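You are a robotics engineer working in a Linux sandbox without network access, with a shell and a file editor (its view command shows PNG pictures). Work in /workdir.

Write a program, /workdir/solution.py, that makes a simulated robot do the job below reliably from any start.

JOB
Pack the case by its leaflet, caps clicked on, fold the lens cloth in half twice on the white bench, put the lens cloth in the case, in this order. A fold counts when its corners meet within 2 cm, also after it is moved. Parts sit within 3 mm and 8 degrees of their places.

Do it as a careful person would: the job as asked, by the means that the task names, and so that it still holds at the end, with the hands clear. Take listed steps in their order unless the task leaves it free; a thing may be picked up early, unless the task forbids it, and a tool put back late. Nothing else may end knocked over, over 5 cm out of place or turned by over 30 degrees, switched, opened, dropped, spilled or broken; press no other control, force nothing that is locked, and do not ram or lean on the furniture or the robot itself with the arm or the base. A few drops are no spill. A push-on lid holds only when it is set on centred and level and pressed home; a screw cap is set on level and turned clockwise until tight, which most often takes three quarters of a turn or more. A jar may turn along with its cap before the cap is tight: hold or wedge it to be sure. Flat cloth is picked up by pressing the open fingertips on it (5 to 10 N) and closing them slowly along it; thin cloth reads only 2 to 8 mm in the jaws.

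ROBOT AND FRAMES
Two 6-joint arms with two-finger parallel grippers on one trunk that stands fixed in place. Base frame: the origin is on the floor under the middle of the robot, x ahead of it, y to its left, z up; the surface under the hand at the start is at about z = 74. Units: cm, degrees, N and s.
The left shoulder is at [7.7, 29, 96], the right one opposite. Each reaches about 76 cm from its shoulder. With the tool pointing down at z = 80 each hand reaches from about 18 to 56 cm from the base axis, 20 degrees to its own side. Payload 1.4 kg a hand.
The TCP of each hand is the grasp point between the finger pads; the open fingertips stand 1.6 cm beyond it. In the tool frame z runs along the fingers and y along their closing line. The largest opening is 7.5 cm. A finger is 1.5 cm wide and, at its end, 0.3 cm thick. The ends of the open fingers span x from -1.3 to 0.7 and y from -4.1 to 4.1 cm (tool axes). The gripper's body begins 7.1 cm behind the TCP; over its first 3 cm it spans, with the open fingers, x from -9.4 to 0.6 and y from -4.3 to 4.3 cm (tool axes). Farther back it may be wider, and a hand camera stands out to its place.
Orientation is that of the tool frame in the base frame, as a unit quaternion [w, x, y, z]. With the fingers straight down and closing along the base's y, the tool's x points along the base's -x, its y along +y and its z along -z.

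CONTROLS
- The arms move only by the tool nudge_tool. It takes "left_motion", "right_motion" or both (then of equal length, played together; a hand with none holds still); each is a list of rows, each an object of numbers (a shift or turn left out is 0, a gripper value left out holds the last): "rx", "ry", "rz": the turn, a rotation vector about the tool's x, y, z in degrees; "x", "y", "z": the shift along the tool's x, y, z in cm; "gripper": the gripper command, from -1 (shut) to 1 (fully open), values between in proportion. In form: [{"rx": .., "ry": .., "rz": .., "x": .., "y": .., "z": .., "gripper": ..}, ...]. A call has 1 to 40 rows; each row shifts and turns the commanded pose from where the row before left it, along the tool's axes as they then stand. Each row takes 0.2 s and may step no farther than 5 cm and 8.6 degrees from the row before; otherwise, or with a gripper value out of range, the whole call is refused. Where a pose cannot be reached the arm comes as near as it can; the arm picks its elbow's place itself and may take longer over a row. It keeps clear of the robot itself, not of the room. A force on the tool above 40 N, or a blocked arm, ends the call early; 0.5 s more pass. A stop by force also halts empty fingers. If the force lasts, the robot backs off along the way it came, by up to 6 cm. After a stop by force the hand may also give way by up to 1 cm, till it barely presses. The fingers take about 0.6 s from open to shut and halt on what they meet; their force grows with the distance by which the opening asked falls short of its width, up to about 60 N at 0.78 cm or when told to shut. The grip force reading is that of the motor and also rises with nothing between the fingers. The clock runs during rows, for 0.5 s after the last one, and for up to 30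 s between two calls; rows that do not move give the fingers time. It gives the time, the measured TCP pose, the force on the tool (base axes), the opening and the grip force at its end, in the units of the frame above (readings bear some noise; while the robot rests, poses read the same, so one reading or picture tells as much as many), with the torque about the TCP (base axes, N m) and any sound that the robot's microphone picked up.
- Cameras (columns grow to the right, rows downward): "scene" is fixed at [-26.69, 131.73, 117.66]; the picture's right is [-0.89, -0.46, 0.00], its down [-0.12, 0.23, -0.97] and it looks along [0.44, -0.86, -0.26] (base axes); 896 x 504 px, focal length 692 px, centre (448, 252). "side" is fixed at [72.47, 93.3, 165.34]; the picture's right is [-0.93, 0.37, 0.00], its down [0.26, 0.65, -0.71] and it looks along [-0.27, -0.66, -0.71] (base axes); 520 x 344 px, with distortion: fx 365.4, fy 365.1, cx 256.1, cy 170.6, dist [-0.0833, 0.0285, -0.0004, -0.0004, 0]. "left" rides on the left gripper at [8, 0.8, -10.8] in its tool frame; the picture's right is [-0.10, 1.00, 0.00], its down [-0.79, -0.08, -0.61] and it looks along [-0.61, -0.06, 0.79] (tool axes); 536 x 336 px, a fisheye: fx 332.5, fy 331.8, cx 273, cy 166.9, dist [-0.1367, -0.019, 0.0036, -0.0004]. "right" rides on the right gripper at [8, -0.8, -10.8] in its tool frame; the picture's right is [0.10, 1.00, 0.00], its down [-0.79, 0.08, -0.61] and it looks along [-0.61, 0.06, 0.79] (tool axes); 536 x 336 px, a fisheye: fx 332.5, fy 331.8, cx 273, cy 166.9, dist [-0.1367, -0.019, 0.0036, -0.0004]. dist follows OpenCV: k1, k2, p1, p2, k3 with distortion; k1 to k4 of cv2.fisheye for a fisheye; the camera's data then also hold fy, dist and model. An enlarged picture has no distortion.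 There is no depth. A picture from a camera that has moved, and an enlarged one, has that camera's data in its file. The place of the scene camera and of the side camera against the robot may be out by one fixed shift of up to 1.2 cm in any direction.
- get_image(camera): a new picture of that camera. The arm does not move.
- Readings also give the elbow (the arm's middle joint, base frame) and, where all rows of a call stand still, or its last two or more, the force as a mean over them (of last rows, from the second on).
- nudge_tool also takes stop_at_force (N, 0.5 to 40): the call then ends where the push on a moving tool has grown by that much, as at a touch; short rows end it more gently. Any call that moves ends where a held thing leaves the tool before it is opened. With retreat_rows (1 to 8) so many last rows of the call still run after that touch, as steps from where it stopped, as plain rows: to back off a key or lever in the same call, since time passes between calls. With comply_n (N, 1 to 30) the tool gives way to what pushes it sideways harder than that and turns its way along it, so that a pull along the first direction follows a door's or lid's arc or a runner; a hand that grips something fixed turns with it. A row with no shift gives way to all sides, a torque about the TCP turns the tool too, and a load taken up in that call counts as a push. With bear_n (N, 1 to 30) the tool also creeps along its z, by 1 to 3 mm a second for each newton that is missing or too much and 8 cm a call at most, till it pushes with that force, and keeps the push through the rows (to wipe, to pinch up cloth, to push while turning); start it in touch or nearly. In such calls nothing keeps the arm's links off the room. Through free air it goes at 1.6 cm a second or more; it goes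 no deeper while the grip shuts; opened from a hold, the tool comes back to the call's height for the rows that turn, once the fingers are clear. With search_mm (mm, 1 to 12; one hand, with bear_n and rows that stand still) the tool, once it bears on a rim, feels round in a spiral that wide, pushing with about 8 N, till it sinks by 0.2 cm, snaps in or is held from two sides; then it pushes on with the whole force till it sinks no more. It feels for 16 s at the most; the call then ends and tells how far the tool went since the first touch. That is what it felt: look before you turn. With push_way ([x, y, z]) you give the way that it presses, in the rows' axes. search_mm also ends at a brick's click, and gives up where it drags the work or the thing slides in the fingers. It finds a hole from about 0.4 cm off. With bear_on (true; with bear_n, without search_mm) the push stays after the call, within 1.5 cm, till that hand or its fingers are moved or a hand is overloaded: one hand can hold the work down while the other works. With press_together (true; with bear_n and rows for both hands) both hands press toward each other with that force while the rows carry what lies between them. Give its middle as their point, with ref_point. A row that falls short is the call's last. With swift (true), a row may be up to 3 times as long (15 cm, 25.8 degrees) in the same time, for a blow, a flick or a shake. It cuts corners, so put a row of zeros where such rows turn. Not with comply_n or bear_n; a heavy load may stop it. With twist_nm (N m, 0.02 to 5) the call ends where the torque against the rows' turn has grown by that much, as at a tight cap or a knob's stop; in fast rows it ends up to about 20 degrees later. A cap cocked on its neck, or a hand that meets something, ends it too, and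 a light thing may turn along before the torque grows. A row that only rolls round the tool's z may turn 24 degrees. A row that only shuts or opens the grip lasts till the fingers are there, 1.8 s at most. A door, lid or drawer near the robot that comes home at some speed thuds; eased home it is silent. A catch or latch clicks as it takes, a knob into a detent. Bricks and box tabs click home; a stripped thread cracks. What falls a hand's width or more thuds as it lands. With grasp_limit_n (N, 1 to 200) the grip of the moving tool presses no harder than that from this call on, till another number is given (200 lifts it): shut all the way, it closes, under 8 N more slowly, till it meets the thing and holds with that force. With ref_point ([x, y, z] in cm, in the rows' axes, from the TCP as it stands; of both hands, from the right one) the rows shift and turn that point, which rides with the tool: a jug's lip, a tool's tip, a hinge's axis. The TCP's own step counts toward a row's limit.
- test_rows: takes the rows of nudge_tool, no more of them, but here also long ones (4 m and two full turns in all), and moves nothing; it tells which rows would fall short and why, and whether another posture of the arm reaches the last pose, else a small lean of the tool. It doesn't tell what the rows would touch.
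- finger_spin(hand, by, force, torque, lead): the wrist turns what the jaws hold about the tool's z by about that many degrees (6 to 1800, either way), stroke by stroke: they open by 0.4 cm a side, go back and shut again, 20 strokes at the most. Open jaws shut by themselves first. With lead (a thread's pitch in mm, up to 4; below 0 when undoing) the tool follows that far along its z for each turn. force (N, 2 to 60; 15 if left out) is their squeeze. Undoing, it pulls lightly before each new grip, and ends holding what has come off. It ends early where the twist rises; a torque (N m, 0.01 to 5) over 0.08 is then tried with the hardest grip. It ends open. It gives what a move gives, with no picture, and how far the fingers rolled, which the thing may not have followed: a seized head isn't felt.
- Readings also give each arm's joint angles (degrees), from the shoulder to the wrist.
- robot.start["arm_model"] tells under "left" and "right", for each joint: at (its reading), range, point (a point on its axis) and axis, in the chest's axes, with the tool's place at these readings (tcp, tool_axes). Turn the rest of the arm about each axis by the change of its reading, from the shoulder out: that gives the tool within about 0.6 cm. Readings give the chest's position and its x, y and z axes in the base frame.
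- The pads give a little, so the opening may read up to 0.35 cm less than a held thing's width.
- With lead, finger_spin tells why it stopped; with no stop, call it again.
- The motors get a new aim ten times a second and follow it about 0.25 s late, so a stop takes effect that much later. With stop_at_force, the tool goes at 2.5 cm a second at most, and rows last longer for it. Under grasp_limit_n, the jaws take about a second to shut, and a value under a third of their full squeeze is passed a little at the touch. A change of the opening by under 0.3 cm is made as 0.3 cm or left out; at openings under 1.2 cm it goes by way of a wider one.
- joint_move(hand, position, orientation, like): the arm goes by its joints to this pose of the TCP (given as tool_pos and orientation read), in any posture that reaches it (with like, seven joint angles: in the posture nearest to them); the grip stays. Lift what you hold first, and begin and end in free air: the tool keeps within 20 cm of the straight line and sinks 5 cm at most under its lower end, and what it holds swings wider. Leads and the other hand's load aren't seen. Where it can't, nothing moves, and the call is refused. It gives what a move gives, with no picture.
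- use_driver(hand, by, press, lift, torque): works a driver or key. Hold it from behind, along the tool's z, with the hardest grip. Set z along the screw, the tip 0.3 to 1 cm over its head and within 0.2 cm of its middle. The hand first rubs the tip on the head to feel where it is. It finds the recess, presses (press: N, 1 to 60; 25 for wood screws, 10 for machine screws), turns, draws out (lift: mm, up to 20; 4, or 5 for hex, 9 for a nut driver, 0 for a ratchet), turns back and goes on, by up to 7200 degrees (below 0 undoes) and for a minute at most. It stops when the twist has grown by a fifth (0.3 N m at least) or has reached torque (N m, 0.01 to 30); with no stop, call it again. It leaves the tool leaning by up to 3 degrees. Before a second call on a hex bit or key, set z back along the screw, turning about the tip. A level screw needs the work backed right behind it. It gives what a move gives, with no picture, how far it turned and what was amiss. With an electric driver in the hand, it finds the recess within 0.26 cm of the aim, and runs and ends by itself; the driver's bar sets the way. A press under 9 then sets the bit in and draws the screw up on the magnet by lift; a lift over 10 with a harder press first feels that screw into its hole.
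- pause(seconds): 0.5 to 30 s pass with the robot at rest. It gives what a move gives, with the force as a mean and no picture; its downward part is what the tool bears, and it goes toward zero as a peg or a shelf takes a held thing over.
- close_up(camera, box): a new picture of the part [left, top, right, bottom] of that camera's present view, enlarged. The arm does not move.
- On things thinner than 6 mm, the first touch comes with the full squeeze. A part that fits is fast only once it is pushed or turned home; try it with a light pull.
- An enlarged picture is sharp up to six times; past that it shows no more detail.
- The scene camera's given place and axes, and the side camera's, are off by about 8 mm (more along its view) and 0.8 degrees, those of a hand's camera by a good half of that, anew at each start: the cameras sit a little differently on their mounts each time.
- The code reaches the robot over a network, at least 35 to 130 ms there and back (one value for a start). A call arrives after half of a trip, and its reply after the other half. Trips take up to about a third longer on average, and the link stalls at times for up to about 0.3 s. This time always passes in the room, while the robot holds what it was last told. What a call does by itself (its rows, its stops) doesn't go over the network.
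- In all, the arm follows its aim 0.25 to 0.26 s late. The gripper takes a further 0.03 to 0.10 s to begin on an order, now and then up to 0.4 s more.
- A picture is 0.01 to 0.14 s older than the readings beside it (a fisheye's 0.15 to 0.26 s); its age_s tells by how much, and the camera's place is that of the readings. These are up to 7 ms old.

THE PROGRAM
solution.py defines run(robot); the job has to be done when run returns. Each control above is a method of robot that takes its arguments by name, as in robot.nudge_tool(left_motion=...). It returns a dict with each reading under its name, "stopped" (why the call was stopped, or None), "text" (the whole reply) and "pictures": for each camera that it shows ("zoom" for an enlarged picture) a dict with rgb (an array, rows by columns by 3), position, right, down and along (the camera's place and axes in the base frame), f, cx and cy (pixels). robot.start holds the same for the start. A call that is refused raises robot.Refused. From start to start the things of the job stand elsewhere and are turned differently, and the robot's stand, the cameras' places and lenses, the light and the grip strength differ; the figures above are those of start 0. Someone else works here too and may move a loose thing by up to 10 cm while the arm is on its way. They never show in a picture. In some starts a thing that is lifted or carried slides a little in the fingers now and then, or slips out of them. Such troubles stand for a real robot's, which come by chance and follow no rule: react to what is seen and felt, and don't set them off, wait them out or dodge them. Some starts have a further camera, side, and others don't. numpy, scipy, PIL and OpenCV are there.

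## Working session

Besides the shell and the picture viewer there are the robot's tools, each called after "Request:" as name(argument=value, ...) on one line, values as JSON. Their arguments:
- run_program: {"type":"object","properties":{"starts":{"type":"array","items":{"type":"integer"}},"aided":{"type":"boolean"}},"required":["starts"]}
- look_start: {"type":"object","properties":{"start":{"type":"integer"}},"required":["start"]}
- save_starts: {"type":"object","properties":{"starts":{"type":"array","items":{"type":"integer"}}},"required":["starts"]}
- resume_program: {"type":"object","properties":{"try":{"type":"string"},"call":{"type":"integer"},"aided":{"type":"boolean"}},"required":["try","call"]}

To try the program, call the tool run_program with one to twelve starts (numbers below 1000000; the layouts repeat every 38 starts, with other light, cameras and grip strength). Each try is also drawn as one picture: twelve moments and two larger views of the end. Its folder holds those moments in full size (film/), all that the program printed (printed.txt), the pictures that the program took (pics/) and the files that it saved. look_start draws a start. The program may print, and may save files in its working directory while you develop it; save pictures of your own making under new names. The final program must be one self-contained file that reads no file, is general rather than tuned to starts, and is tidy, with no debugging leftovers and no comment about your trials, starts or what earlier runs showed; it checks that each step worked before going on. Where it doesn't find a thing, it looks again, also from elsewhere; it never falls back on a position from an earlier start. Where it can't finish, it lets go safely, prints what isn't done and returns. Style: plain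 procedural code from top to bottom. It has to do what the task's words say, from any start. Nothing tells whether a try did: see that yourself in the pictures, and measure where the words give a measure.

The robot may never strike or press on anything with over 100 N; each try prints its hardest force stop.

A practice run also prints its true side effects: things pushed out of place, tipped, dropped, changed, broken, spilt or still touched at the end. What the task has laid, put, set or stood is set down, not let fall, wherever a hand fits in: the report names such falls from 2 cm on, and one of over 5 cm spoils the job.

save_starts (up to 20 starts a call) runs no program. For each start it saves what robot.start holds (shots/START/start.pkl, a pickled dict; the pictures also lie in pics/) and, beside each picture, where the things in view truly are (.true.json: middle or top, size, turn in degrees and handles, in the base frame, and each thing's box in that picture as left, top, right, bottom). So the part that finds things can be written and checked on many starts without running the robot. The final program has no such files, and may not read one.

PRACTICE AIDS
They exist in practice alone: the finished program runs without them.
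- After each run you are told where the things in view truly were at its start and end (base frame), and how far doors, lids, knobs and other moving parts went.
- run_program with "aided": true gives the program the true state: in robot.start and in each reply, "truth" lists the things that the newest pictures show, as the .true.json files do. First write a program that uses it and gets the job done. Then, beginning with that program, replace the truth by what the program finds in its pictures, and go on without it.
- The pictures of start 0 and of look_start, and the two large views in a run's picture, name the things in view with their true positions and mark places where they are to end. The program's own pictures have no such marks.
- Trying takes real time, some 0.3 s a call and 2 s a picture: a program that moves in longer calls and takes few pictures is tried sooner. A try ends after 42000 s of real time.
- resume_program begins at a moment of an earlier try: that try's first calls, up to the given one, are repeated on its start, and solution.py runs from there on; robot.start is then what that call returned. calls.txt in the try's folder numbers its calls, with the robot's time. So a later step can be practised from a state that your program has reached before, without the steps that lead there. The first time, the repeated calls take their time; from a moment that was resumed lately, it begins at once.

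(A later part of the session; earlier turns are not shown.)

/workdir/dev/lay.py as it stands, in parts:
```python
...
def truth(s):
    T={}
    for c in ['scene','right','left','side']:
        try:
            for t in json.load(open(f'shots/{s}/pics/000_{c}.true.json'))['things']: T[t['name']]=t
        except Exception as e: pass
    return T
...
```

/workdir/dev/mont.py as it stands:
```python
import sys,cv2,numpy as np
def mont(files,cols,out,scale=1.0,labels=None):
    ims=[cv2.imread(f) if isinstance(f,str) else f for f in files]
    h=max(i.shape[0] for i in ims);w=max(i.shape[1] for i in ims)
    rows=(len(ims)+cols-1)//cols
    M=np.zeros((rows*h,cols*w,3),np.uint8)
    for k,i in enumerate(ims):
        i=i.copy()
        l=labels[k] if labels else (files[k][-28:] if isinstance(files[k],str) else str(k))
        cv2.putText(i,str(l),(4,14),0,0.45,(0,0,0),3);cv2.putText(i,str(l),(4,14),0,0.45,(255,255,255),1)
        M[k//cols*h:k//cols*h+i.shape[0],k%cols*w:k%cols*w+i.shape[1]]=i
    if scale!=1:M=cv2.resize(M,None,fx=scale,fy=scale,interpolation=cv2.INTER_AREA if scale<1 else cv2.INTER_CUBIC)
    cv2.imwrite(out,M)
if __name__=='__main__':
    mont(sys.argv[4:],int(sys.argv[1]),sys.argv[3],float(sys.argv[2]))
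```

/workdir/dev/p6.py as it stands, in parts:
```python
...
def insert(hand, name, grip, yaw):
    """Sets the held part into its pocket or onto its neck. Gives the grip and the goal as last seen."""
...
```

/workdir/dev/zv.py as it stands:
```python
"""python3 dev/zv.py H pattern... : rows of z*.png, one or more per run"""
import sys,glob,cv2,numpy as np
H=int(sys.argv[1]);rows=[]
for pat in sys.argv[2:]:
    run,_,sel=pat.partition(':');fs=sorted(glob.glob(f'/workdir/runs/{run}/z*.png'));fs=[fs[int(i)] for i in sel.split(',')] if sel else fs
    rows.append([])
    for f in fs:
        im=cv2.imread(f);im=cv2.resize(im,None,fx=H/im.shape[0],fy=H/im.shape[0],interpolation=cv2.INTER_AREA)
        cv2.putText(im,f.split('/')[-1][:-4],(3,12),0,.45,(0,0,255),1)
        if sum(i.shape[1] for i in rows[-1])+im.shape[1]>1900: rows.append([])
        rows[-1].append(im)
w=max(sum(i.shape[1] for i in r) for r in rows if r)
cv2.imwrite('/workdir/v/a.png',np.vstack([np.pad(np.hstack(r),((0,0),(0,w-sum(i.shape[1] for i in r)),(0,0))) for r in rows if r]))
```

Request:
run_program(starts=[23,14,8,11,5,4,30], aided=true)

```text
start 23: the program ran to its end; ended at 106 s after 46 calls; force stops 0; side effects: none; picture: runs/045_start23/film.png
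truly, at the start (base frame, cm): polish tin middle [35.1, -39.2, 75.6], turned 99.0 degrees; eye loupe middle [44.4, -17.0, 75.8], turned 0.0 degrees; lens brush middle [43.0, -9.6, 77.8], turned -24.0 degrees; dust blower middle [37.4, -20.7, 78.6], turned -95.0 degrees; swab tube middle [32.8, -27.6, 77.5], turned -59.0 degrees; lens cleaner middle [43.8, -31.3, 78.1], turned 73.0 degrees; cleaner cap middle [41.1, 3.3, 75.3], turned -56.0 degrees; swab cap middle [33.9, 7.1, 74.7], turned -25.0 degrees; polish cap middle [33.4, -12.1, 74.6], turned 20.0 degrees; lens cloth middle [51.1, 27.5, 74.0], its own corners [[40.8, 45.5, 74.1], [33.4, 18.4, 74.1], [60.6, 10.4, 74.1], [68.1, 37.5, 74.1]], 100% lying open; white bench top [64.0, 3.5, 74.0], turned -90.0 degrees; case top [58.0, -20.9, 74.5], turned -90.0 degrees; blue case middle [58.0, -14.5, 75.2], turned -90.0 degrees
truly, at the end (base frame, cm): polish tin middle [35.1, -39.2, 75.6], turned 99.0 degrees; eye loupe middle [44.4, -17.0, 75.8], turned 0.0 degrees; lens brush middle [43.0, -9.6, 77.8], turned -24.0 degrees; dust blower middle [37.4, -20.7, 78.6], turned -95.0 degrees; swab tube middle [32.8, -27.6, 77.5], turned -59.0 degrees; lens cleaner middle [43.8, -31.3, 78.1], turned 73.0 degrees; cleaner cap middle [41.1, 3.3, 75.3], turned -56.0 degrees; swab cap middle [33.9, 7.1, 74.7], turned -25.0 degrees; polish cap middle [33.4, -12.1, 74.6], turned 20.0 degrees; lens cloth middle [51.1, 27.5, 74.0], its own corners [[40.8, 45.5, 74.1], [33.4, 18.4, 74.1], [60.6, 10.4, 74.1], [68.1, 37.5, 74.1]], 100% lying open; white bench top [64.0, 3.5, 74.0], turned -90.0 degrees; case top [58.0, -20.9, 74.5], turned -90.0 degrees; blue case middle [58.0, -14.5, 75.2], turned -90.0 degrees
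FAILED is no free way for the %s hand' % hand)
<run_path>.Trouble: there is no free way for the right hand

start 14: the program ran to its end; ended at 292 s after 139 calls; force stops 0; side effects: none; picture: runs/045_start14/film.png
truly, at the start (base frame, cm): polish tin middle [41.4, -38.1, 75.6], turned -83.0 degrees; eye loupe middle [48.7, -14.3, 75.8], turned -99.0 degrees; lens brush middle [47.9, -7.1, 77.8], turned -152.0 degrees; dust blower middle [57.4, -45.2, 78.6], turned 39.0 degrees; swab tube middle [49.5, -30.1, 77.5], turned 164.0 degrees; lens cleaner middle [42.0, -27.0, 78.1], turned -85.0 degrees; cleaner cap middle [38.3, 5.8, 75.3], turned 114.0 degrees; swab cap middle [45.7, 2.6, 74.7], turned -108.0 degrees; polish cap middle [39.2, -13.2, 74.6], turned -110.0 degrees; lens cloth middle [58.0, 28.8, 74.0], its own corners [[45.1, 44.9, 74.1], [41.9, 17.0, 74.1], [70.0, 13.3, 74.1], [73.3, 41.2, 74.1]], 100% lying open; white bench top [69.0, 3.5, 74.0], turned -90.0 degrees; case top [63.0, -20.9, 74.5], turned -90.0 degrees; blue case middle [63.0, -14.5, 75.2], turned -90.0 degrees
truly, at the end (base frame, cm): polish tin middle [41.4, -38.1, 75.6], turned -83.0 degrees; eye loupe middle [48.7, -14.3, 75.8], turned -99.0 degrees; lens brush middle [47.9, -7.1, 77.8], turned -152.0 degrees; dust blower middle [57.4, -45.2, 78.6], turned 39.0 degrees; swab tube middle [49.5, -30.1, 77.5], turned 164.0 degrees; lens cleaner middle [42.0, -27.0, 78.1], turned -85.0 degrees; cleaner cap middle [38.3, 5.8, 75.3], turned 114.0 degrees; swab cap middle [45.7, 2.6, 74.7], turned -108.0 degrees; polish cap middle [39.2, -13.2, 74.6], turned -110.0 degrees; lens cloth middle [45.3, 16.6, 74.5], its own corners [[54.1, 20.4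, 74.1], [50.2, 22.3, 74.1], [52.1, 22.1, 74.1], [52.6, 25.0, 74.1]], 30% lying open; white bench top [69.0, 3.5, 74.0], turned -90.0 degrees; case top [63.0, -20.9, 74.5], turned -90.0 degrees; blue case middle [63.0, -14.5, 75.2], turned -90.0 degrees

start 8: the program ran to its end; ended at 138 s after 61 calls; force stops 0; side effects: none; picture: runs/045_start8/film.png
truly, at the start (base frame, cm): polish tin middle [41.1, -10.8, 75.6], turned -3.0 degrees; eye loupe middle [34.8, -17.7, 75.8], turned 104.0 degrees; lens brush middle [42.3, -1.6, 77.8], turned 65.0 degrees; dust blower middle [47.3, -39.2, 78.6], turned 63.0 degrees; swab tube middle [33.3, -25.3, 77.5], turned -130.0 degrees; lens cleaner middle [42.4, -24.7, 78.1], turned -38.0 degrees; cleaner cap middle [41.7, 9.1, 75.3], turned -91.0 degrees; swab cap middle [32.6, 3.0, 74.7], turned 162.0 degrees; polish cap middle [43.9, -18.2, 74.6], turned 85.0 degrees; lens cloth middle [54.9, 33.3, 74.0], its own corners [[37.9, 45.0, 74.1], [43.1, 17.3, 74.1], [71.0, 22.0, 74.1], [65.9, 49.7, 74.1]], 100% lying open; white bench top [64.0, 8.5, 74.0], turned -90.0 degrees; case top [58.0, -15.9, 74.5], turned -90.0 degrees; blue case middle [58.0, -9.5, 75.2], turned -90.0 degrees
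truly, at the end (base frame, cm): polish tin middle [41.1, -10.8, 75.6], turned -3.0 degrees; eye loupe middle [34.8, -17.7, 75.8], turned 104.0 degrees; lens brush middle [42.3, -1.6, 77.8], turned 65.0 degrees; dust blower middle [47.3, -39.2, 78.6], turned 63.0 degrees; swab tube middle [33.3, -25.3, 77.5], turned -130.0 degrees; lens cleaner middle [42.4, -24.7, 78.1], turned -38.0 degrees; cleaner cap middle [41.7, 9.1, 75.3], turned -91.0 degrees; swab cap middle [32.6, 3.0, 74.7], turned 162.0 degrees; polish cap middle [43.9, -18.2, 74.6], turned 85.0 degrees; lens cloth middle [45.9, 29.5, 74.0], its own corners [[32.7, 45.4, 74.1], [30.0, 17.4, 74.1], [58.2, 14.3, 74.1], [60.9, 42.2, 74.1]], 100% lying open; white bench top [64.0, 8.5, 74.0], turned -90.0 degrees; case top [58.0, -15.9, 74.5], turned -90.0 degrees; blue case middle [58.0, -9.5, 75.2], turned -90.0 degrees; leaflet middle [82.6, 0.2, 87.3], turned -95.0 degrees
FAILED is no free way for the %s hand' % hand)
<run_path>.Trouble: there is no free way for the right hand

start 11: the program ran to its end; ended at 219 s after 114 calls; force stops 0; side effects: none; picture: runs/045_start11/film.png
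truly, at the start (base frame, cm): polish tin middle [38.0, -22.0, 75.6], turned -149.0 degrees; eye loupe middle [39.4, -46.9, 75.8], turned -65.0 degrees; lens brush middle [28.4, -19.5, 77.8], turned 173.0 degrees; dust blower middle [30.0, -39.6, 78.6], turned -156.0 degrees; swab tube middle [38.0, -32.6, 77.5], turned -173.0 degrees; lens cleaner middle [34.2, -14.1, 78.1], turned 105.0 degrees; cleaner cap middle [33.0, -5.1, 75.3], turned 153.0 degrees; swab cap middle [38.8, -6.2, 74.7], turned -56.0 degrees; polish cap middle [29.2, -28.3, 74.6], turned 79.0 degrees; lens cloth middle [51.2, 20.3, 74.0], its own corners [[39.4, 37.3, 74.1], [34.4, 9.7, 74.1], [62.2, 4.1, 74.1], [67.3, 31.7, 74.1]], 100% lying open; white bench top [59.0, -6.5, 74.0], turned -90.0 degrees; case top [53.0, -30.9, 74.5], turned -90.0 degrees; blue case middle [53.0, -24.5, 75.2], turned -90.0 degrees
truly, at the end (base frame, cm): polish tin middle [38.0, -22.0, 75.6], turned -149.0 degrees; eye loupe middle [39.4, -46.9, 75.8], turned -65.0 degrees; lens brush middle [28.4, -19.5, 77.8], turned 173.0 degrees; dust blower middle [30.0, -39.6, 78.6], turned -156.0 degrees; swab tube middle [38.0, -32.6, 77.5], turned -173.0 degrees; lens cleaner middle [34.2, -14.1, 78.1], turned 105.0 degrees; cleaner cap middle [33.0, -5.1, 75.3], turned 153.0 degrees; swab cap middle [38.8, -6.2, 74.7], turned -56.0 degrees; polish cap middle [29.2, -28.3, 74.6], turned 79.0 degrees; lens cloth middle [34.7, 8.6, 74.6], its own corners [[42.6, 15.2, 74.1], [40.7, 14.4, 74.1], [42.3, 14.1, 74.1], [40.3, 16.0, 74.1]], 27% lying open; white bench top [59.0, -6.5, 74.0], turned -90.0 degrees; case top [53.0, -30.9, 74.5], turned -90.0 degrees; blue case middle [53.0, -24.5, 75.2], turned -90.0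 degrees

start 5: the program ran to its end; ended at 303 s after 145 calls; force stops 0; side effects: none; picture: runs/045_start5/film.png
truly, at the start (base frame, cm): polish tin middle [38.4, -30.8, 75.6], turned 38.0 degrees; eye loupe middle [37.1, -14.2, 75.8], turned -1.0 degrees; lens brush middle [30.1, -13.9, 77.8], turned -83.0 degrees; dust blower middle [44.8, -44.4, 78.6], turned 178.0 degrees; swab tube middle [28.4, -23.6, 77.5], turned 72.0 degrees; lens cleaner middle [37.7, -4.5, 78.1], turned 145.0 degrees; cleaner cap middle [31.8, 7.7, 75.3], turned 27.0 degrees; swab cap middle [33.0, 2.2, 74.7], turned 22.0 degrees; polish cap middle [36.9, -22.5, 74.6], turned -29.0 degrees; lens cloth middle [47.9, 27.9, 74.0], its own corners [[32.5, 41.6, 74.1], [34.2, 13.5, 74.1], [62.5, 14.7, 74.1], [60.8, 42.8, 74.1]], 100% lying open; white bench top [59.0, 3.5, 74.0], turned -90.0 degrees; case top [53.0, -20.9, 74.5], turned -90.0 degrees; blue case middle [53.0, -14.5, 75.2], turned -90.0 degrees
truly, at the end (base frame, cm): polish tin middle [38.4, -30.8, 75.6], turned 38.0 degrees; eye loupe middle [37.1, -14.2, 75.8], turned -1.0 degrees; lens brush middle [30.1, -13.9, 77.8], turned -83.0 degrees; dust blower middle [44.8, -44.4, 78.6], turned 178.0 degrees; swab tube middle [28.4, -23.6, 77.5], turned 72.0 degrees; lens cleaner middle [37.7, -4.5, 78.1], turned 145.0 degrees; cleaner cap middle [31.8, 7.7, 75.3], turned 27.0 degrees; swab cap middle [33.0, 2.2, 74.7], turned 22.0 degrees; polish cap middle [36.9, -22.5, 74.6], turned -29.0 degrees; lens cloth middle [35.3, 18.6, 74.6], its own corners [[42.4, 25.1, 74.3], [40.9, 25.3, 74.1], [42.1, 25.4, 74.1], [42.1, 24.9, 74.2]], 25% lying open; white bench top [59.0, 3.5,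 74.0], turned -90.0 degrees; case top [53.0, -20.9, 74.5], turned -90.0 degrees; blue case middle [53.0, -14.5, 75.2], turned -90.0 degrees

start 4: the program ran to its end; ended at 233 s after 118 calls; force stops 0; side effects: none; picture: runs/045_start4/film.png
truly, at the start (base frame, cm): polish tin middle [31.2, -34.3, 75.6], turned -82.0 degrees; eye loupe middle [37.9, -22.4, 75.8], turned -93.0 degrees; lens brush middle [37.7, -28.2, 77.8], turned 51.0 degrees; dust blower middle [34.0, -43.2, 78.6], turned 106.0 degrees; swab tube middle [38.0, -8.8, 77.5], turned -84.0 degrees; lens cleaner middle [29.7, -26.4, 78.1], turned -116.0 degrees; cleaner cap middle [36.3, -3.0, 75.3], turned 171.0 degrees; swab cap middle [28.4, -4.0, 74.7], turned -64.0 degrees; polish cap middle [29.4, -19.3, 74.6], turned -78.0 degrees; lens cloth middle [47.6, 25.7, 74.0], its own corners [[33.2, 40.5, 74.1], [32.8, 12.4, 74.1], [61.1, 11.4, 74.1], [61.6, 39.5, 74.1]], 100% lying open; white bench top [59.0, -1.5, 74.0], turned -90.0 degrees; case top [53.0, -25.9, 74.5], turned -90.0 degrees; blue case middle [53.0, -19.5, 75.2], turned -90.0 degrees
truly, at the end (base frame, cm): polish tin middle [31.2, -34.3, 75.6], turned -82.0 degrees; eye loupe middle [37.9, -22.4, 75.8], turned -93.0 degrees; lens brush middle [37.7, -28.2, 77.8], turned 51.0 degrees; dust blower middle [34.0, -43.2, 78.6], turned 106.0 degrees; swab tube middle [38.0, -8.8, 77.5], turned -84.0 degrees; lens cleaner middle [29.7, -26.4, 78.1], turned -116.0 degrees; cleaner cap middle [36.3, -3.0, 75.3], turned 171.0 degrees; swab cap middle [28.4, -4.0, 74.7], turned -64.0 degrees; polish cap middle [29.4, -19.3, 74.6], turned -78.0 degrees; lens cloth middle [35.9, 9.0, 74.6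], its own corners [[43.3, 14.7, 74.2], [40.2, 16.0, 74.1], [42.4, 16.0, 74.1], [42.5, 16.6, 74.1]], 27% lying open; white bench top [59.0, -1.5, 74.0], turned -90.0 degrees; case top [53.0, -25.9, 74.5], turned -90.0 degrees; blue case middle [53.0, -19.5, 75.2], turned -90.0 degrees

start 30: the program ran to its end; ended at 248 s after 118 calls; force stops 0; side effects: none; picture: runs/045_start30/film.png
truly, at the start (base frame, cm): polish tin middle [40.2, -47.1, 75.6], turned -83.0 degrees; eye loupe middle [38.0, -30.1, 75.8], turned 155.0 degrees; lens brush middle [36.6, -22.4, 77.8], turned -58.0 degrees; dust blower middle [31.2, -43.0, 78.6], turned -77.0 degrees; swab tube middle [24.5, -21.0, 77.5], turned 141.0 degrees; lens cleaner middle [35.8, -13.5, 78.1], turned 143.0 degrees; cleaner cap middle [41.7, -3.5, 75.3], turned -29.0 degrees; swab cap middle [30.8, -3.3, 74.7], turned 1.0 degrees; polish cap middle [30.8, -22.9, 74.6], turned -96.0 degrees; lens cloth middle [46.5, 15.8, 74.0], its own corners [[27.8, 24.5, 74.1], [37.6, -1.7, 74.1], [64.3, 7.4, 74.1], [54.6, 33.8, 74.1]], 100% lying open; white bench top [59.0, -6.5, 74.0], turned -90.0 degrees; case top [53.0, -30.9, 74.5], turned -90.0 degrees; blue case middle [53.0, -24.5, 75.2], turned -90.0 degrees
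truly, at the end (base frame, cm): polish tin middle [40.2, -47.1, 75.6], turned -83.0 degrees; eye loupe middle [38.0, -30.1, 75.8], turned 155.0 degrees; lens brush middle [36.6, -22.4, 77.8], turned -58.0 degrees; dust blower middle [31.2, -43.0, 78.6], turned -77.0 degrees; swab tube middle [24.5, -21.0, 77.5], turned 141.0 degrees; lens cleaner middle [35.8, -13.5, 78.1], turned 143.0 degrees; cleaner cap middle [41.7, -3.5, 75.3], turned -29.0 degrees; swab cap middle [30.8, -3.3, 74.7], turned 1.0 degrees; polish cap middle [30.8, -22.9, 74.6], turned -96.0 degrees; lens cloth middle [35.8, 9.3, 74.4], its own corners [[42.3, 16.3, 74.3], [40.9, 14.3, 74.0], [42.1, 16.9, 74.1], [42.4, 17.9, 74.1]], 29% lying open; white bench top [59.0, -6.5, 74.0], turned -90.0 degrees; case top [53.0, -30.9, 74.5], turned -90.0 degrees; blue case middle [53.0, -24.5, 75.2], turned -90.0 degrees
```

```bash
cd /workdir; for s in 14 11 5 4 30; do echo == $s; grep -E '^(aim|pinched|step15|rel|fold|pair)' runs/045_start$s/log.txt | cut -c1-150; done; tail -8 runs/045_start23/log.txt; python3 dev/zv.py 170 045_start14 045_start11 045_start5 045_start4 045_start30
```

```text
== 14
aim right 17 None None [ 0.15 -0.  ]
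aim left 7 [-0.8  -0.55] [ 0.08 -0.02] [0.82 0.81]
fold [50.75 13.23] 0 1 [ 0. 45.  0.] [ 0. 15.  0.]
pinched      u [ 11.7  11.7 -10.7 -12.7] v [ 15.1 -12.9 -15.2  12.9] z [0.1 0.1 0.1 0.1] max [24.5 22.5] w 0.19 0.17 73
step15       u [-0.3  1.9 -0.5 -1.2] v [ 14.6 -13.  -14.8  13.2] z [4.4 3.6 2.5 2.2] max [2.8 3.3] w 0.17 0.17 74
rel          u [-14.6  13.3  14.7 -13.4] v [-1.  -0.1  0.9  0.2] z [0.1 0.2 0.1 0.2] max [1.7 1.7] w 3.59 3.57 82
aim right 17 [0.27 0.35] [0.16 0.39] [ 0.06 -0.  ]
aim left 17 None None [ 0.3 -0. ]
fold [39.89 18.  ] 90 -1 [-12.  45.   0.] [ 0. 35.  0.]
pinched      u [ 13.1 -11.4 -13.2  11.6] v [-2.   0.4  1.3  0.4] z [0.1 0.2 0.1 0.2] max [2.8 2. ] w 0.17 0.17 112
step15       u [ 0.2 -0.9 -0.1  0.7] v [-1.4 -0.7  0.3  1.9] z [1.9 4.5 2.9 3.2] max 3.6 w 0.17 0.17 115
rel          u [ 1.9 -2.  -0.1  0.4] v [-2.1 -0.2 -0.4  2.5] z [0.1 0.1 0.1 0.1] max 4.8 w 3.57 3.55 123
== 11
aim right 7 [0.1  0.08] [0.14 0.52] [0.37 0.26]
aim left 7 [-0.76 -0.54] [ 0.33 -0.34] [0.99 0.34]
fold [44.12  7.55] 20 1 [ 0. 35.  0.] [ 0. 15.  0.]
pinched      u [  2.5  17.6  -2.6 -17.5] v [ 18.7  -5.1 -18.7   5.2] z [0.1 0.1 0.1 0.1] max [24.1 24.3] w 0.19 0.19 52
step15       u [-6.8  9.   4.7 -6.9] v [ 13.2  -9.9 -13.9  10.7] z [4.7 2.6 3.6 5. ] max [2.5 6. ] w 0.19 0.19 53
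rel          u [-15.1  13.   15.1 -13. ] v [-1.   0.6  0.3  0.2] z [0.1 0.1 0.1 0.1] max [2.4 2.1] w 3.56 3.56 61
aim right 7 [-0.26  0.41] [0.27 0.06] [-0.56  0.65]
aim left 7 [0.24 0.68] [-0.47  0.12] [ 0.32 -0.4 ]
fold [29.34 10.  ] 90 -1 [ 0. 35.  0.] [ 0. 25.  0.]
pinched      u [ 12.8 -10.9 -12.7  10.6] v [ 3.4 -3.4 -4.2  4.4] z [0.1 0.1 0.1 0.1] max [2.4 2. ] w 0.19 0.15 85
step15       u [ 1.8 -1.9 -1.4  1.6] v [ 1.  -0.5 -1.5  1. ] z [4.4 4.9 1.9 5.2] max 5.1 w 0.19 0.15 88
rel          u [ 1.1 -0.8  0.8 -1.2] v [ 0.3 -0.5 -0.8  1.1] z [0.1 0.1 0.1 0.1] max 2.8 w 3.56 3.56 96
== 5
aim right 17 None None [ 0.15 -0.  ]
aim left 7 [-0.65  0.28] [0.23 0.25] [0.89 0.18]
fold [49.32  9.36] 10 1 [ 0. 25.  0.] [ 0. 15.  0.]
pinched      u [ 10.4  14.3 -10.6 -14.1] v [ 15.8 -12.2 -15.8  12.2] z [0.1 0.1 0.1 0.1] max [24.8 25.1] w 0.18 0.17 75
step15       u [-1.9  3.   0.9 -2. ] v [ 14.  -13.5 -14.2  13.7] z [3.1 3.  2.9 3.5] max [0.5 2.2] w 0.18 0.17 76
rel          u [-14.1  14.   14.1 -14. ] v [-0.1  0.6  0.7 -1.2] z [0.1 0.2 0.1 0.1] max [1.2 0.1] w 3.59 3.58 84
aim right 17 [-0.18  1.12] [0.63 1.22] [1.18 0.  ]
aim left 17 None None [0.3 0. ]
fold [29.73 20.  ] 90 -1 [-12.  35.   0.] [ 0. 35.  0.]
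pinched      u [ 12.4 -12.2 -12.5  12.1] v [ 2.1 -1.7 -1.5  1.2] z [0.2 0.2 0.1 0.1] max [1.  0.4] w 0.19 0.18 116
step15       u [ 2.  -2.  -2.   1.9] v [-0.4  0.3  0.6 -0.6] z [3.4 3.6 2.9 3.3] max 4.2 w 0.18 0.17 119
rel          u [ 0.5 -1.   0.2  0.2] v [-0.1  0.1  0.2 -0.3] z [0.3 0.1 0.1 0.2] max 1.5 w 3.58 3.58 127
== 4
aim right 7 [-0.61  0.43] [-0.64  0.75] [-0.17  0.54]
aim left 7 [-1.56 -1.  ] [-0.71 -0.53] [0.89 0.5 ]
fold [43.7   7.34] 20 1 [ 0. 35.  0.] [ 0. 15.  0.]
pinched      u [  6.2  16.7  -6.4 -16.5] v [ 17.8  -8.3 -17.9   8.4] z [0.1 0.1 0.1 0.1] max [24.5 24.9] w 0.16 0.16 60
step15       u [-5.   5.6  4.1 -4.7] v [ 13.9 -12.  -14.2  12.3] z [4.5 1.6 1.4 2.2] max [2.8 2.7] w 0.16 0.16 61
rel          u [-14.7  13.3  14.7 -13.4] v [-1.2  0.5  0.4  0.3] z [0.1 0.2 0.1 0.1] max [2.  1.4] w 3.56 3.56 69
aim right 7 [-0.91  0.83] [-0.5   0.78] [0.26 1.49]
aim left 7 [-0.72  0.32] [-1.51  0.17] [-0.52 -0.58]
fold [29.17 10.  ] 90 -1 [ 0. 25.  0.] [ 0. 25.  0.]
pinched      u [ 13.  -11.  -12.6  10.7] v [ 3.  -3.7 -4.   4.7] z [0.1 0.2 0.1 0.1] max [2.9 1.6] w 0.16 0.16 91
step15       u [ 2.2 -1.6 -1.8  1.1] v [-0.6 -0.3  0.3  0.7] z [3.4 5.6 4.2 4.3] max 4.4 w 0.16 0.16 94
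rel          u [ 1.2 -1.9  0.3  0.4] v [-1.1  0.2  0.2  0.8] z [0.2 0.1 0.1 0.1] max 3.4 w 3.56 3.56 102
== 30
aim right 17 [0.95 0.28] None [ 0.15 -0.69]
aim left 7 [-0.51 -0.85] [ 0.05 -0.39] [1.  0.3]
fold [46.42  5.42] 20 1 [-12.  35.   0.] [0. 5. 0.]
pinched      u [ 12.3  12.2 -11.8 -12.8] v [ 14.4 -13.7 -14.4  13.7] z [0.1 0.1 0.1 0.1] max [25.1 24. ] w 0.17 0.17 58
step15       u [-0.3  0.3  0.6 -0.5] v [ 14.4 -13.6 -14.4  13.7] z [4.3 4.5 2.3 2.1] max [2.3 2.3] w 0.17 0.17 59
rel          u [-14.1  13.8  14.2 -13.9] v [-1.6 -0.5  2.1 -0. ] z [0.2 0.2 0.1 0.1] max [1.6 2.6] w 3.57 3.57 67
aim right 7 [-0.07  0.47] [0.46 0.67] [0.66 0.23]
aim left 7 [0.32 0.23] [-0.67  0.2 ] [ 0.35 -0.39]
fold [30. 10.] 90 -1 [ 0. 25.  0.] [ 0. 25.  0.]
pinched      u [ 12.5 -11.1 -12.7  11.2] v [ 2.4 -4.5 -2.4  4.4] z [0.1 0.2 0.1 0.1] max [2.4 2.6] w 0.17 0.17 91
step15       u [ 1.  -0.4 -1.1  0.4] v [ 0.4 -3.5  1.   2.2] z [4.5 2.8 3.1 3.4] max 5.8 w 0.17 0.17 94
rel          u [ 0.4 -1.   0.2  0.5] v [-0.1 -2.1  0.5  1.5] z [0.3 0.  0.1 0.1] max 3.9 w 3.57 3.57 102
                  ~~~^^^^^^^^^^^^^^^^^^^^^^^^^^^^^^^^^^^^^^^^^^^^^^^^^^^^^^^^^^^^^^^^^^^^^^^^^^^^^^^^^^^^^^^^^^^^^^
  File "solution.py", line 1511, in aim
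    travel(hand, shift(z=height) @ down, 1.5)
    ~~~~~~^^^^^^^^^^^^^^^^^^^^^^^^^^^^^^^^^^^
  File "solution.py", line 681, in travel
    raise Trouble('there is no free way for the %s hand' % hand)
<run_path>.Trouble: there is no free way for the right hand
```

View /workdir/v/a.png

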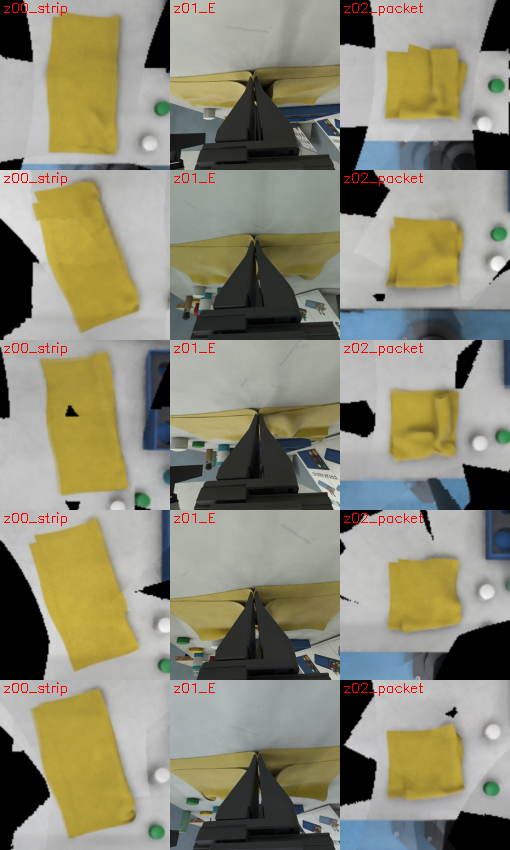

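```bash
cd /workdir/dev; ls; for f in p8_old.py p8_v2.py; do echo "## $f"; grep -A1 '^def ' $f | grep -v '^--' | cut -c1-170 | grep -E 'fold|lay|corner|Lift'; done; for f in x*.py y*.py; do echo "## $f: $(wc -l < $f) $(grep -m2 -E '#|"""' $f | head -2 | cut -c1-150)"; done; ls ../runs | sed 's/_start.*//' | uniq -c | tr '\n' ' '
```

```text
c0.py
cal.pkl
cx.py
dbg.py
e1.py
e2.py
e3.py
e4.py
e5.py
ed.py
g1.py
g2.py
k1.py
last.sh
lay.py
lib0.py
log.txt
mk.sh
mock.py
mont.py
off.py
p1.py
p2.py
p3.py
p4.py
p5.py
p6.py
p7.py
p8.py
p8_old.py
p8_v2.py
p8_v3.py
r1.py
r2.py
rx.py
sight.pkl
sight2.pkl
summ.py
sv.py
t1.py
t10.py
t11.py
t12.py
t13.py
t14.py
t15.py
t16.py
t17.py
t18.py
t19.py
t2.py
t20.py
t21.py
t22.py
t23.py
t24.py
t25.py
t26.py
t27.py
t28.py
t29.py
t3.py
t30.py
t31.py
t32.py
t33.py
t34.py
t35.py
t36.py
t4.py
t40.py
t41.py
t42.py
t5.py
t50.py
t51.py
t52.py
t6.py
t7.py
t8.py
t9.py
tv.py
vis0.py
x1.py
x10.py
x11.py
x12.py
x13.py
x14.py
x15.py
x16.py
x17.py
x18.py
x19.py
x2.py
x20.py
x21.py
x22.py
x23.py
x3.py
x4.py
x5.py
x6.py
x7.py
x8.py
x9.py
y0.py
y1.py
y2.py
zv.py
## p8_old.py
def fold(piece):
    """Lifts the cloth by its midline, so that the halves hang together, and draws it down flat on the bench."""
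## p8_v2.py
    """Where to lay the cloth after the first fold: where the fingertips end, their line, and the cloth's side of it."""
def fold_once(piece):
    """Lifts the cloth by both ends of its midline, so that the halves hang together, and draws it down flat."""
    """Lifts the pinched cloth till it hangs, takes it to the way's start and draws it down along the way."""
    """For each straight lean the cost of laying the folded cloth in the bay, and how: place, yaw and side."""
def fold_again(piece):
    """Lifts the strip by its middle, so that its halves hang together, and draws it down flat."""
    """Pinches the folded cloth beside its last crease, which is on the right of the line, and lays it in the bay."""
## x1.py: 11 
## x10.py: 39 
## x11.py: 28 
## x12.py: 75 
## x13.py: 20 
## x14.py: 24 
## x15.py: 17 
## x16.py: 38 
## x17.py: 16 
## x18.py: 20 
## x19.py: 16 
## x2.py: 26 
## x20.py: 19 
## x21.py: 13 
## x22.py: 20 
## x23.py: 22 
## x3.py: 11 
## x4.py: 12 
## x5.py: 19 
## x6.py: 15 
## x7.py: 31 
## x8.py: 38 
## x9.py: 20 
## y0.py: 16 
## y1.py: 20 
## y2.py: 19 
      1 003       1 004       1 005       1 006       1 007       4 008       2 009       2 010       6 011       1 012       1 013       8 014       3 015       1 016       2 017       2 018       2 019       4 020       1 021       4 022       4 023       4 024       4 025       4 026       1 027       1 028       1 029       1 030       1 031       6 032      10 033       1 034       1 035       1 036       6 037       1 038       1 039       1 040       1 041       1 042       1 043       5 044       7 045 
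```

```bash
cd /workdir/dev; cat x5.py x6.py x7.py x8.py | cut -c1-220 | head -110
```

```text
def run(robot):
    begin(robot)
    try:
        survey()
        for name in ORDER:
          for pitch in (5,38):
            opts=[]
            for hand in SIDE:
                hold=hold_of(name,HOLD[name][1][-1],pitch);c,y=hold_costs(hand,name,hold,[W['scene'][name][:3,3]],2);opts.append((c[0]+.05*(hand!=W['active']),hand,y[0]))
            c,hand,yaw=min(opts)
            if c>.8: continue
            use(hand);log('DATA',name,hand,pitch,len(VIEWS))
            grip=pick(hand,name,hold,yaw)
            if grip is None: continue
            T=tool_now(hand);look_at(hand,name);glide(hand,shift(z=1.5)@T,.5);W['scene'][name]=tool_now(hand)@grip;look_at(hand,name);log('   width',opening(hand))
            glide(hand,shift(z=-.2)@T,.5);W['scene'][name]=shift(*(tool_now(hand)@grip)[:2,3],BENCH);let_go(hand,name)
        park(W['active'])
    except Exception: log(traceback.format_exc());print('FAILED',traceback.format_exc()[-150:])
    dump()
def run(robot):
    begin(robot);R=[]
    try:
        anchor('left',tool([24,46,100],35));anchor('right',tool([34,-20,96]))
        for y in (-42,-30,-20,-8,4):
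          for yaw0 in (-80,-40,0,40,80):
            for pitch in (0,20):
              for z in (76,83,92):
                yaw=yaw0+.7*np.degrees(np.arctan2(y+30,20));P=[W['command']['right']]+[tool([x,y,z],yaw,pitch) for x in range(36,9,-1)]
                rows=[dict(zip(('x','y','z','rx','ry','rz'),map(float,between(a,b)))) for a,b in zip(P,P[1:])]
                try: t=robot.test_rows(right_motion=rows)['text']
                except robot.Refused as e: t='REF '+str(e)
                R.append((y,yaw,pitch,z,t))
    except Exception: print('FAILED',traceback.format_exc()[-150:])
    pickle.dump(R,open('r.pkl','wb'))
START=int(os.getcwd().split('start')[-1]) if 'start' in os.getcwd() else 0
def snap(tag,cam='scene'):
    r=W['robot'].get_image(camera=cam);t=[t for t in r.get('truth',[]) if t['name']=='lens cloth']
    if t:
        c=np.array(t[0]['own_corners']);log(tag,'own',c.round(1).tolist(),'open',t[0]['lies_open'],'top',t[0]['top_z'],'gaps',np.array([norm(c[i]-c[i-1]) for i in range(4)]).round(1))
        if cam=='scene':
            p=r['pictures'][cam];e=np.r_[c.mean(0)[:2],77]-p['position'];u=p['cx']+p['f']*(e@p['right'])/(e@p['along']);v=p['cy']+p['f']*(e@p['down'])/(e@p['along']);u=int(np.clip(u,130,766));v=int(np.clip(v,80,424))
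            z=W['robot'].close_up(camera=cam,box=[u-130,v-80,u+130,v+80]);cv2.imwrite(f'z{len(glob.glob("z*.png")):02d}_{tag}.png',z['pictures']['zoom']['rgb'][...,::-1])
import glob
def topdump(tag,views,outline):
    im,seen=top_view(views);im=(im[...,::-1]*190).clip(0,255).astype(np.uint8);c=outline.mean(0);i,j=int((c[0]-10)/CELL),int((c[1]+55)/CELL)
    im=np.pad(im,((90,90),(90,90),(0,0)))[i:i+180,j:j+180][::-1,::-1];cv2.imwrite(f'z{len(glob.glob("z*.png")):02d}_{tag}.png',cv2.resize(im,None,fx=2,fy=2))
    R=rectangle(outline);log(tag,'rect',R.round(1).tolist(),norm(R[0]-R[1]).round(1),norm(R[1]-R[2]).round(1),len(views))
def run(robot):
    begin(robot);hand='left';var=START//38
    try:
        views=survey();o,whole=cloth_outline(views);log('survey outline',whole)
        o,views=see_cloth(hand,rectangle(o));R=rectangle(o);topdump('flat',views,o);snap('flat')
        mids=(R+np.roll(R,1,0))/2;a=mids[mids[:,1].argmax()];b=mids[mids[:,1].argmin()];d=unit(b-a);L=norm(b-a)
        yaw=np.degrees(np.arctan2(d[1],d[0]))+90
        across,w,inset,H=[(1,3,2,9),(0,3,1.1,9),(1,3,.5,9),(1,4,2.5,13)][var]
        y=yaw if across else yaw-90
        log('pinch',pinch(hand,a+d*inset,y,0,w),opening(hand));snap('pinched')
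        T=tool_now(hand);P=[]
        for t in np.linspace(0,np.pi,25)[1:]:
            p=a+d*(inset+(L-2*inset)*(1-np.cos(t))/2);P.append(tool([*p,BENCH+1.6+H*np.sin(t)+1.2*t/np.pi],y,0))
        for k in range(3): follow(hand,P[8*k:8*k+8]);log('w',opening(hand));snap(f'arc{k}')
        set_fingers(hand,[1,2,3,3]);snap('open');glide(hand,shift(z=6)@tool_now(hand),1)
        o,views=see_cloth(hand,R);topdump('fold',views,o);snap('end')
    except Exception: log(traceback.format_exc());print('FAILED',traceback.format_exc()[-150:])
    dump()
def both(ends,step=2): return follow(paths_to({h:tool_now(h) for h in ends},ends,step,2.5*step))
def run(robot):
    begin(robot);var=START//38%4
    try:
        views=survey();o,whole=cloth_outline(views)
        o,views=see_cloth('left',rectangle(o));R=rectangle(o);C0=true_cloth('flat')
        near=R[np.argsort(R[:,0])[:2]];near=near[np.argsort(-near[:,1])];far=R[np.argsort(R[:,0])[2:]];v=unit(far.mean(0)-near.mean(0));yaw=np.degrees(np.arctan2(v[1],v[0]))
        axis=np.array([-v[1],v[0]]);tip={};idx={};off={};Rp={}
        for hand,corner in zip(SIDE,near):
            s=SIDE[hand];u=-s*axis;w=3.5
            turn,pitch,du,dv=[(0,35,.6+w/2,1.),(90,15,1.,.6+w/2),(45,30,1.8,1.8),(90,15,1.,.6+w/2)][var]
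            tip[hand]=shift(.7,0,1.6);idx[hand]=norm(C0[:,:2]-corner).argmin()
            def down(c): return tool([*(c+u*du+v*dv),BENCH],yaw-s*turn,pitch)@inv(tip[hand])
            if hand=='right': c=true_cloth()
            log(hand,'room',joint_room(hand,down(corner)).round());travel(hand,shift(z=2.5)@down(corner),w)
            seen=see_corner(shot('pre',hand),corner,(u,v));c=true_cloth();c=c[idx[hand],:2] if c is not None else corner;log('corner',corner,seen,'true',c);off[hand]=seen-c
            log('pinch',pinch(hand,down(seen),w),opening(hand),'z',(tool_now(hand)@tip[hand])[2,3].round(2));shot('pinch',hand);Rp[hand]=tool_now(hand)[:3,:3]
        P={h:(tool_now(h)@tip[h])[:3,3] for h in SIDE};mid=(P['left']+P['right'])/2;half=norm(P['left']-P['right'])/2-.3;A=np.r_[axis,0];V=np.r_[v,0]
        roll=[35,0,30,35][var]
        def at(d,z,k): return {h:pose(rot(A*roll*k)@Rp[h],np.r_[(mid+V*d+A*half*SIDE[h])[:2],BENCH+z])@inv(tip[h]) for h in SIDE}
        def rel(tag,pic=False):
            c=true_cloth(tag,pic)
            if c is not None:
                for h in SIDE: log('   ',h,'w',opening(h),'corner-tip',c[idx[h]]+np.r_[off[h],0]-(tool_now(h)@tip[h])[:3,3],'room',joint_room(h,tool_now(h)).round())
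            return c
        both(at(-1,3,0),1);both(at(-4,10,0));both(at(-8,14,0));c=rel('up',True)
        for h in SIDE: shot('up',h)
        rest=[i for i in range(4) if i not in idx.values()]
        d=(c[rest].mean(0)[:2]+(off['left']+off['right'])/2-mid[:2])@v;log('target',d)
        both(at(d-14,13.5,.3));both(at(d-4,5.5,.8));rel('near',True)
        for h in SIDE: shot('near',h)
        both(at(d-.5,1.2,1),1);rel('down')
        for h in SIDE: shot('down',h)
        send({h:[joints_for(h,W['command'][h])]*3 for h in SIDE},[1.3,2.5,2.5]);both(at(d-.5,6,1),1);rel('open')
        for h in SIDE: shot('open',h)
        park('right');o,views=see_cloth('left',R);topdump('fold',views,o);true_cloth('end')
    except Exception: log(traceback.format_exc());print('FAILED',traceback.format_exc()[-150:])
    dump()
```

```bash
cd /workdir; python3 - <<'E'
import sys;sys.path.insert(0,'dev')
from lay import truth
import numpy as np
for l in range(38):
    T=truth(l);c=T['blue case']['centre'];C=np.array(T['lens cloth']['corners'])[:,:2];m=C.mean(0);e=C[1]-C[0]
    print(l,c[:2],m.round(0),round((np.degrees(np.arctan2(e[1],e[0]))+45)%90-45),end=' | ' if l%3<2 else '\n')
E
```

```text
0 [58.0, -14.5] [58. 27.] 9 | 1 [58.0, -9.5] [51. 36.] 28 | 2 [48.0, -14.5] [42. 28.] 20
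3 [53.0, -14.5] [47. 30.] 10 | 4 [53.0, -19.5] [47. 26.] -2 | 5 [53.0, -14.5] [48. 28.] 3
6 [63.0, -14.5] [54. 26.] 5 | 7 [58.0, -29.5] [51. 13.] -10 | 8 [58.0, -9.5] [54. 34.] 10
9 [58.0, -19.5] [46. 23.] 7 | 10 [63.0, -9.5] [61. 32.] 3 | 11 [53.0, -24.5] [51. 21.] -11
12 [58.0, -14.5] [52. 26.] 10 | 13 [58.0, -9.5] [52. 35.] -1 | 14 [63.0, -14.5] [58. 29.] -7
15 [58.0, -19.5] [58. 22.] 8 | 16 [53.0, -24.5] [44. 20.] 6 | 17 [48.0, -14.5] [46. 23.] 5
18 [58.0, -19.5] [55. 24.] 6 | 19 [48.0, -19.5] [42. 21.] 7 | 20 [53.0, -19.5] [51. 20.] 2
21 [48.0, -19.5] [46. 22.] 11 | 22 [53.0, -24.5] [45. 17.] 15 | 23 [58.0, -14.5] [51. 28.] -16
24 [53.0, -9.5] [45. 34.] 6 | 25 [63.0, -14.5] [56. 27.] 16 | 26 [48.0, -29.5] [45. 15.] 11
27 [53.0, -9.5] [48. 35.] 1 | 28 [48.0, -24.5] [37. 15.] 9 | 29 [48.0, -9.5] [44. 26.] -7
30 [53.0, -24.5] [46. 16.] 20 | 31 [63.0, -29.5] [61. 11.] 4 | 32 [63.0, -14.5] [58. 31.] -3
33 [58.0, -24.5] [48. 19.] 16 | 34 [58.0, -19.5] [55. 22.] -4 | 35 [53.0, -19.5] [53. 22.] 10
36 [53.0, -19.5] [47. 22.] 6 | 37 [48.0, -24.5] [41. 21.] -15 | 
```

```bash
cd /workdir; grep -l corner-tip runs/*/log.txt; for f in $(grep -l corner-tip runs/*/log.txt | tail -4); do echo == $f; grep -E '^(end|pinch|open|down)|corner-tip|Trouble' $f | cut -c1-170 | tail -12; done; cat dev/x9.py | cut -c1-200 | head -22
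```

```text
runs/024_start102/log.txt
runs/024_start140/log.txt
runs/024_start26/log.txt
runs/024_start64/log.txt
== runs/024_start102/log.txt
pinch True 0.15 z 74.28
    left w 0.18 corner-tip [-2.23  0.33  0.35] room 19.0
    right w 0.15 corner-tip [-0.56 -2.19  0.38] room 50.0
    left w 0.18 corner-tip [-1.76  0.39  1.42] room 43.0
    right w 0.15 corner-tip [-0.49 -2.07  0.9 ] room 7.0
down [[43.0, 27.0, 78.0], [43.8, 2.0, 77.3], [47.6, 1.7, 74.1], [42.5, 29.4, 74.1]] open 0.41 top 78.0 gaps [ 4.6 25.   5.  28.2]
    left w 0.18 corner-tip [-1.79  0.43  1.4 ] room 38.0
    right w 0.15 corner-tip [-0.9  -2.06  0.87] room 2.0
open [[42.9, 28.4, 75.2], [41.3, 1.2, 74.3], [47.6, 1.7, 74.1], [42.4, 29.4, 74.1]] open 0.42 top 76.3 gaps [ 1.6 27.3  6.3 28.2]
    left w 2.48 corner-tip [-1.15  1.92 -6.2 ] room 38.0
    right w 2.44 corner-tip [-2.73 -2.57 -7.57] room 4.0
end [[42.9, 28.4, 75.2], [41.3, 1.2, 74.3], [47.6, 1.7, 74.1], [42.4, 29.4, 74.1]] open 0.42 top 76.3 gaps [ 1.6 27.3  6.3 28.2]
== runs/024_start140/log.txt
pinch True 0.17 z 74.3
    left w 0.17 corner-tip [ 0.02  1.18 -1.07] room 34.0
    right w 0.17 corner-tip [ 0.11 -0.82 -1.5 ] room 37.0
    left w 0.17 corner-tip [-0.61  1.02 -0.31] room 20.0
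    right w 0.17 corner-tip [-1.26 -1.11 -0.77] room 1.0
down [[37.4, 27.8, 74.7], [39.0, 1.7, 74.3], [43.4, 1.6, 74.1], [37.4, 29.1, 74.1]] open 0.46 top 76.2 gaps [ 1.4 26.2  4.4 28.1]
    left w 0.17 corner-tip [-0.66  1.02 -0.31] room 9.0
    right w 0.17 corner-tip [-1.39 -0.74 -0.27] room -1.0
open [[37.2, 28.5, 74.3], [38.5, 1.2, 74.3], [44.0, 1.6, 74.0], [37.4, 29.0, 74.1]] open 0.46 top 76.1 gaps [ 0.6 27.3  5.5 28.2]
    left w 2.46 corner-tip [-0.72  1.71 -5.56] room 2.0
    right w 2.52 corner-tip [-3.05 -0.58 -0.74] room 1.0
end [[37.2, 28.5, 74.3], [38.7, 1.3, 74.3], [43.9, 1.5, 74.1], [37.5, 28.9, 74.1]] open 0.47 top 76.3 gaps [ 0.5 27.2  5.2 28.1]
== runs/024_start26/log.txt
pinch True 0.16 z 74.23
    left w 0.0 corner-tip [ -4.73  -5.1  -22.46] room 37.0
    right w 0.16 corner-tip [-1.21 -1.22 -0.23] room 48.0
    left w 0.0 corner-tip [-17.6  -19.69  -3.7 ] room 25.0
    right w 0.16 corner-tip [-2.03 -0.95 -0.83] room -1.0
down [[30.1, 11.5, 74.1], [45.2, -3.4, 74.3], [59.5, -0.1, 74.1], [52.1, 27.1, 74.1]] open 0.69 top 77.3 gaps [27.  21.2 14.7 28.2]
    left w 0.0 corner-tip [-20.47 -20.35   0.15] room 1.0
    right w 0.16 corner-tip [-1.67 -0.94 -0.34] room -1.0
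open [[29.8, 11.6, 74.1], [45.6, -4.8, 74.1], [59.5, -0.4, 74.1], [52.2, 26.8, 74.1]] open 0.7 top 76.7 gaps [27.1 22.8 14.6 28.2]
    left w 1.31 corner-tip [-21.06 -20.24  -1.88] room 1.0
    right w 1.27 corner-tip [-0.28 -0.73 -2.14] room 13.0
end [[29.8, 11.6, 74.1], [45.6, -4.8, 74.1], [59.5, -0.4, 74.1], [52.2, 26.8, 74.1]] open 0.7 top 76.7 gaps [27.1 22.8 14.6 28.2]
== runs/024_start64/log.txt
pinch True 0.17 z 74.31
    left w 0.17 corner-tip [-0.11  1.34 -1.34] room 34.0
    right w 0.17 corner-tip [-0.36 -0.9  -1.43] room 38.0
    left w 0.17 corner-tip [-0.11  1.24 -1.12] room 44.0
    right w 0.17 corner-tip [-0.45 -0.78 -1.45] room 30.0
down [[37.1, 27.9, 74.6], [41.6, 1.1, 74.2], [43.6, 1.1, 74.1], [38.3, 28.7, 74.1]] open 0.46 top 76.5 gaps [ 1.5 27.2  2.  28.1]
    left w 0.17 corner-tip [-0.68  1.05 -0.59] room 43.0
    right w 0.17 corner-tip [-1.21 -1.   -0.87] room 26.0
open [[37.1, 28.1, 74.3], [41.0, 0.8, 74.3], [43.6, 1.1, 74.1], [38.2, 28.7, 74.1]] open 0.46 top 75.7 gaps [ 1.3 27.6  2.6 28.1]
    left w 2.47 corner-tip [-0.92  1.34 -5.82] room 44.0
    right w 2.47 corner-tip [-1.89 -1.21 -5.21] room 24.0
end [[37.1, 28.1, 74.3], [41.0, 0.8, 74.3], [43.6, 1.1, 74.1], [38.2, 28.7, 74.1]] open 0.46 top 75.7 gaps [ 1.3 27.6  2.6 28.1]
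def note(tag):
    if type(tag)==tuple: log('   offsets',tag[0],np.array(tag[1],float));return
    if tag in('pinched',2,5,'open'): true_cloth(str(tag),tag==2);log('   tips',*[fingertips(h) for h in SIDE],*[opening(h) for h in SIDE])
    if tag in('pinched',2,'open'): shot(str(tag),'right')
def run(robot):
    begin(robot)
    try:
        views=survey();o,whole=cloth_outline(views);W['front']=find_front(views);log('front',W['front']-W['scene']['case'][0,3])
        P=rectangle(o)
        for k in range(2):
            for attempt in range(3):
                o,views=see_cloth('left',P);P=rectangle(o);topdump('look',views,o)
                middle,line,width,length=P;cost=hold_cost(middle,line,width-2*INSET,0,0,True)[0];log('cost',cost)
                if cost<1.2: break
                goal,gl=best_place(-length/2-.5,length/2+.5,width,lambda m,l:hold_cost(m,l,width-2*INSET,0,0,True)+norm(m-middle)/60);log('slide to',goal,gl)
                slide(P,goal,gl);P=(goal,gl,width,length)
            P=fold(P)
        o,views=see_cloth('left',P);topdump('end',views,o);true_cloth('end')
    except Exception: log(traceback.format_exc());print('FAILED',traceback.format_exc()[-100:])
    dump()
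```

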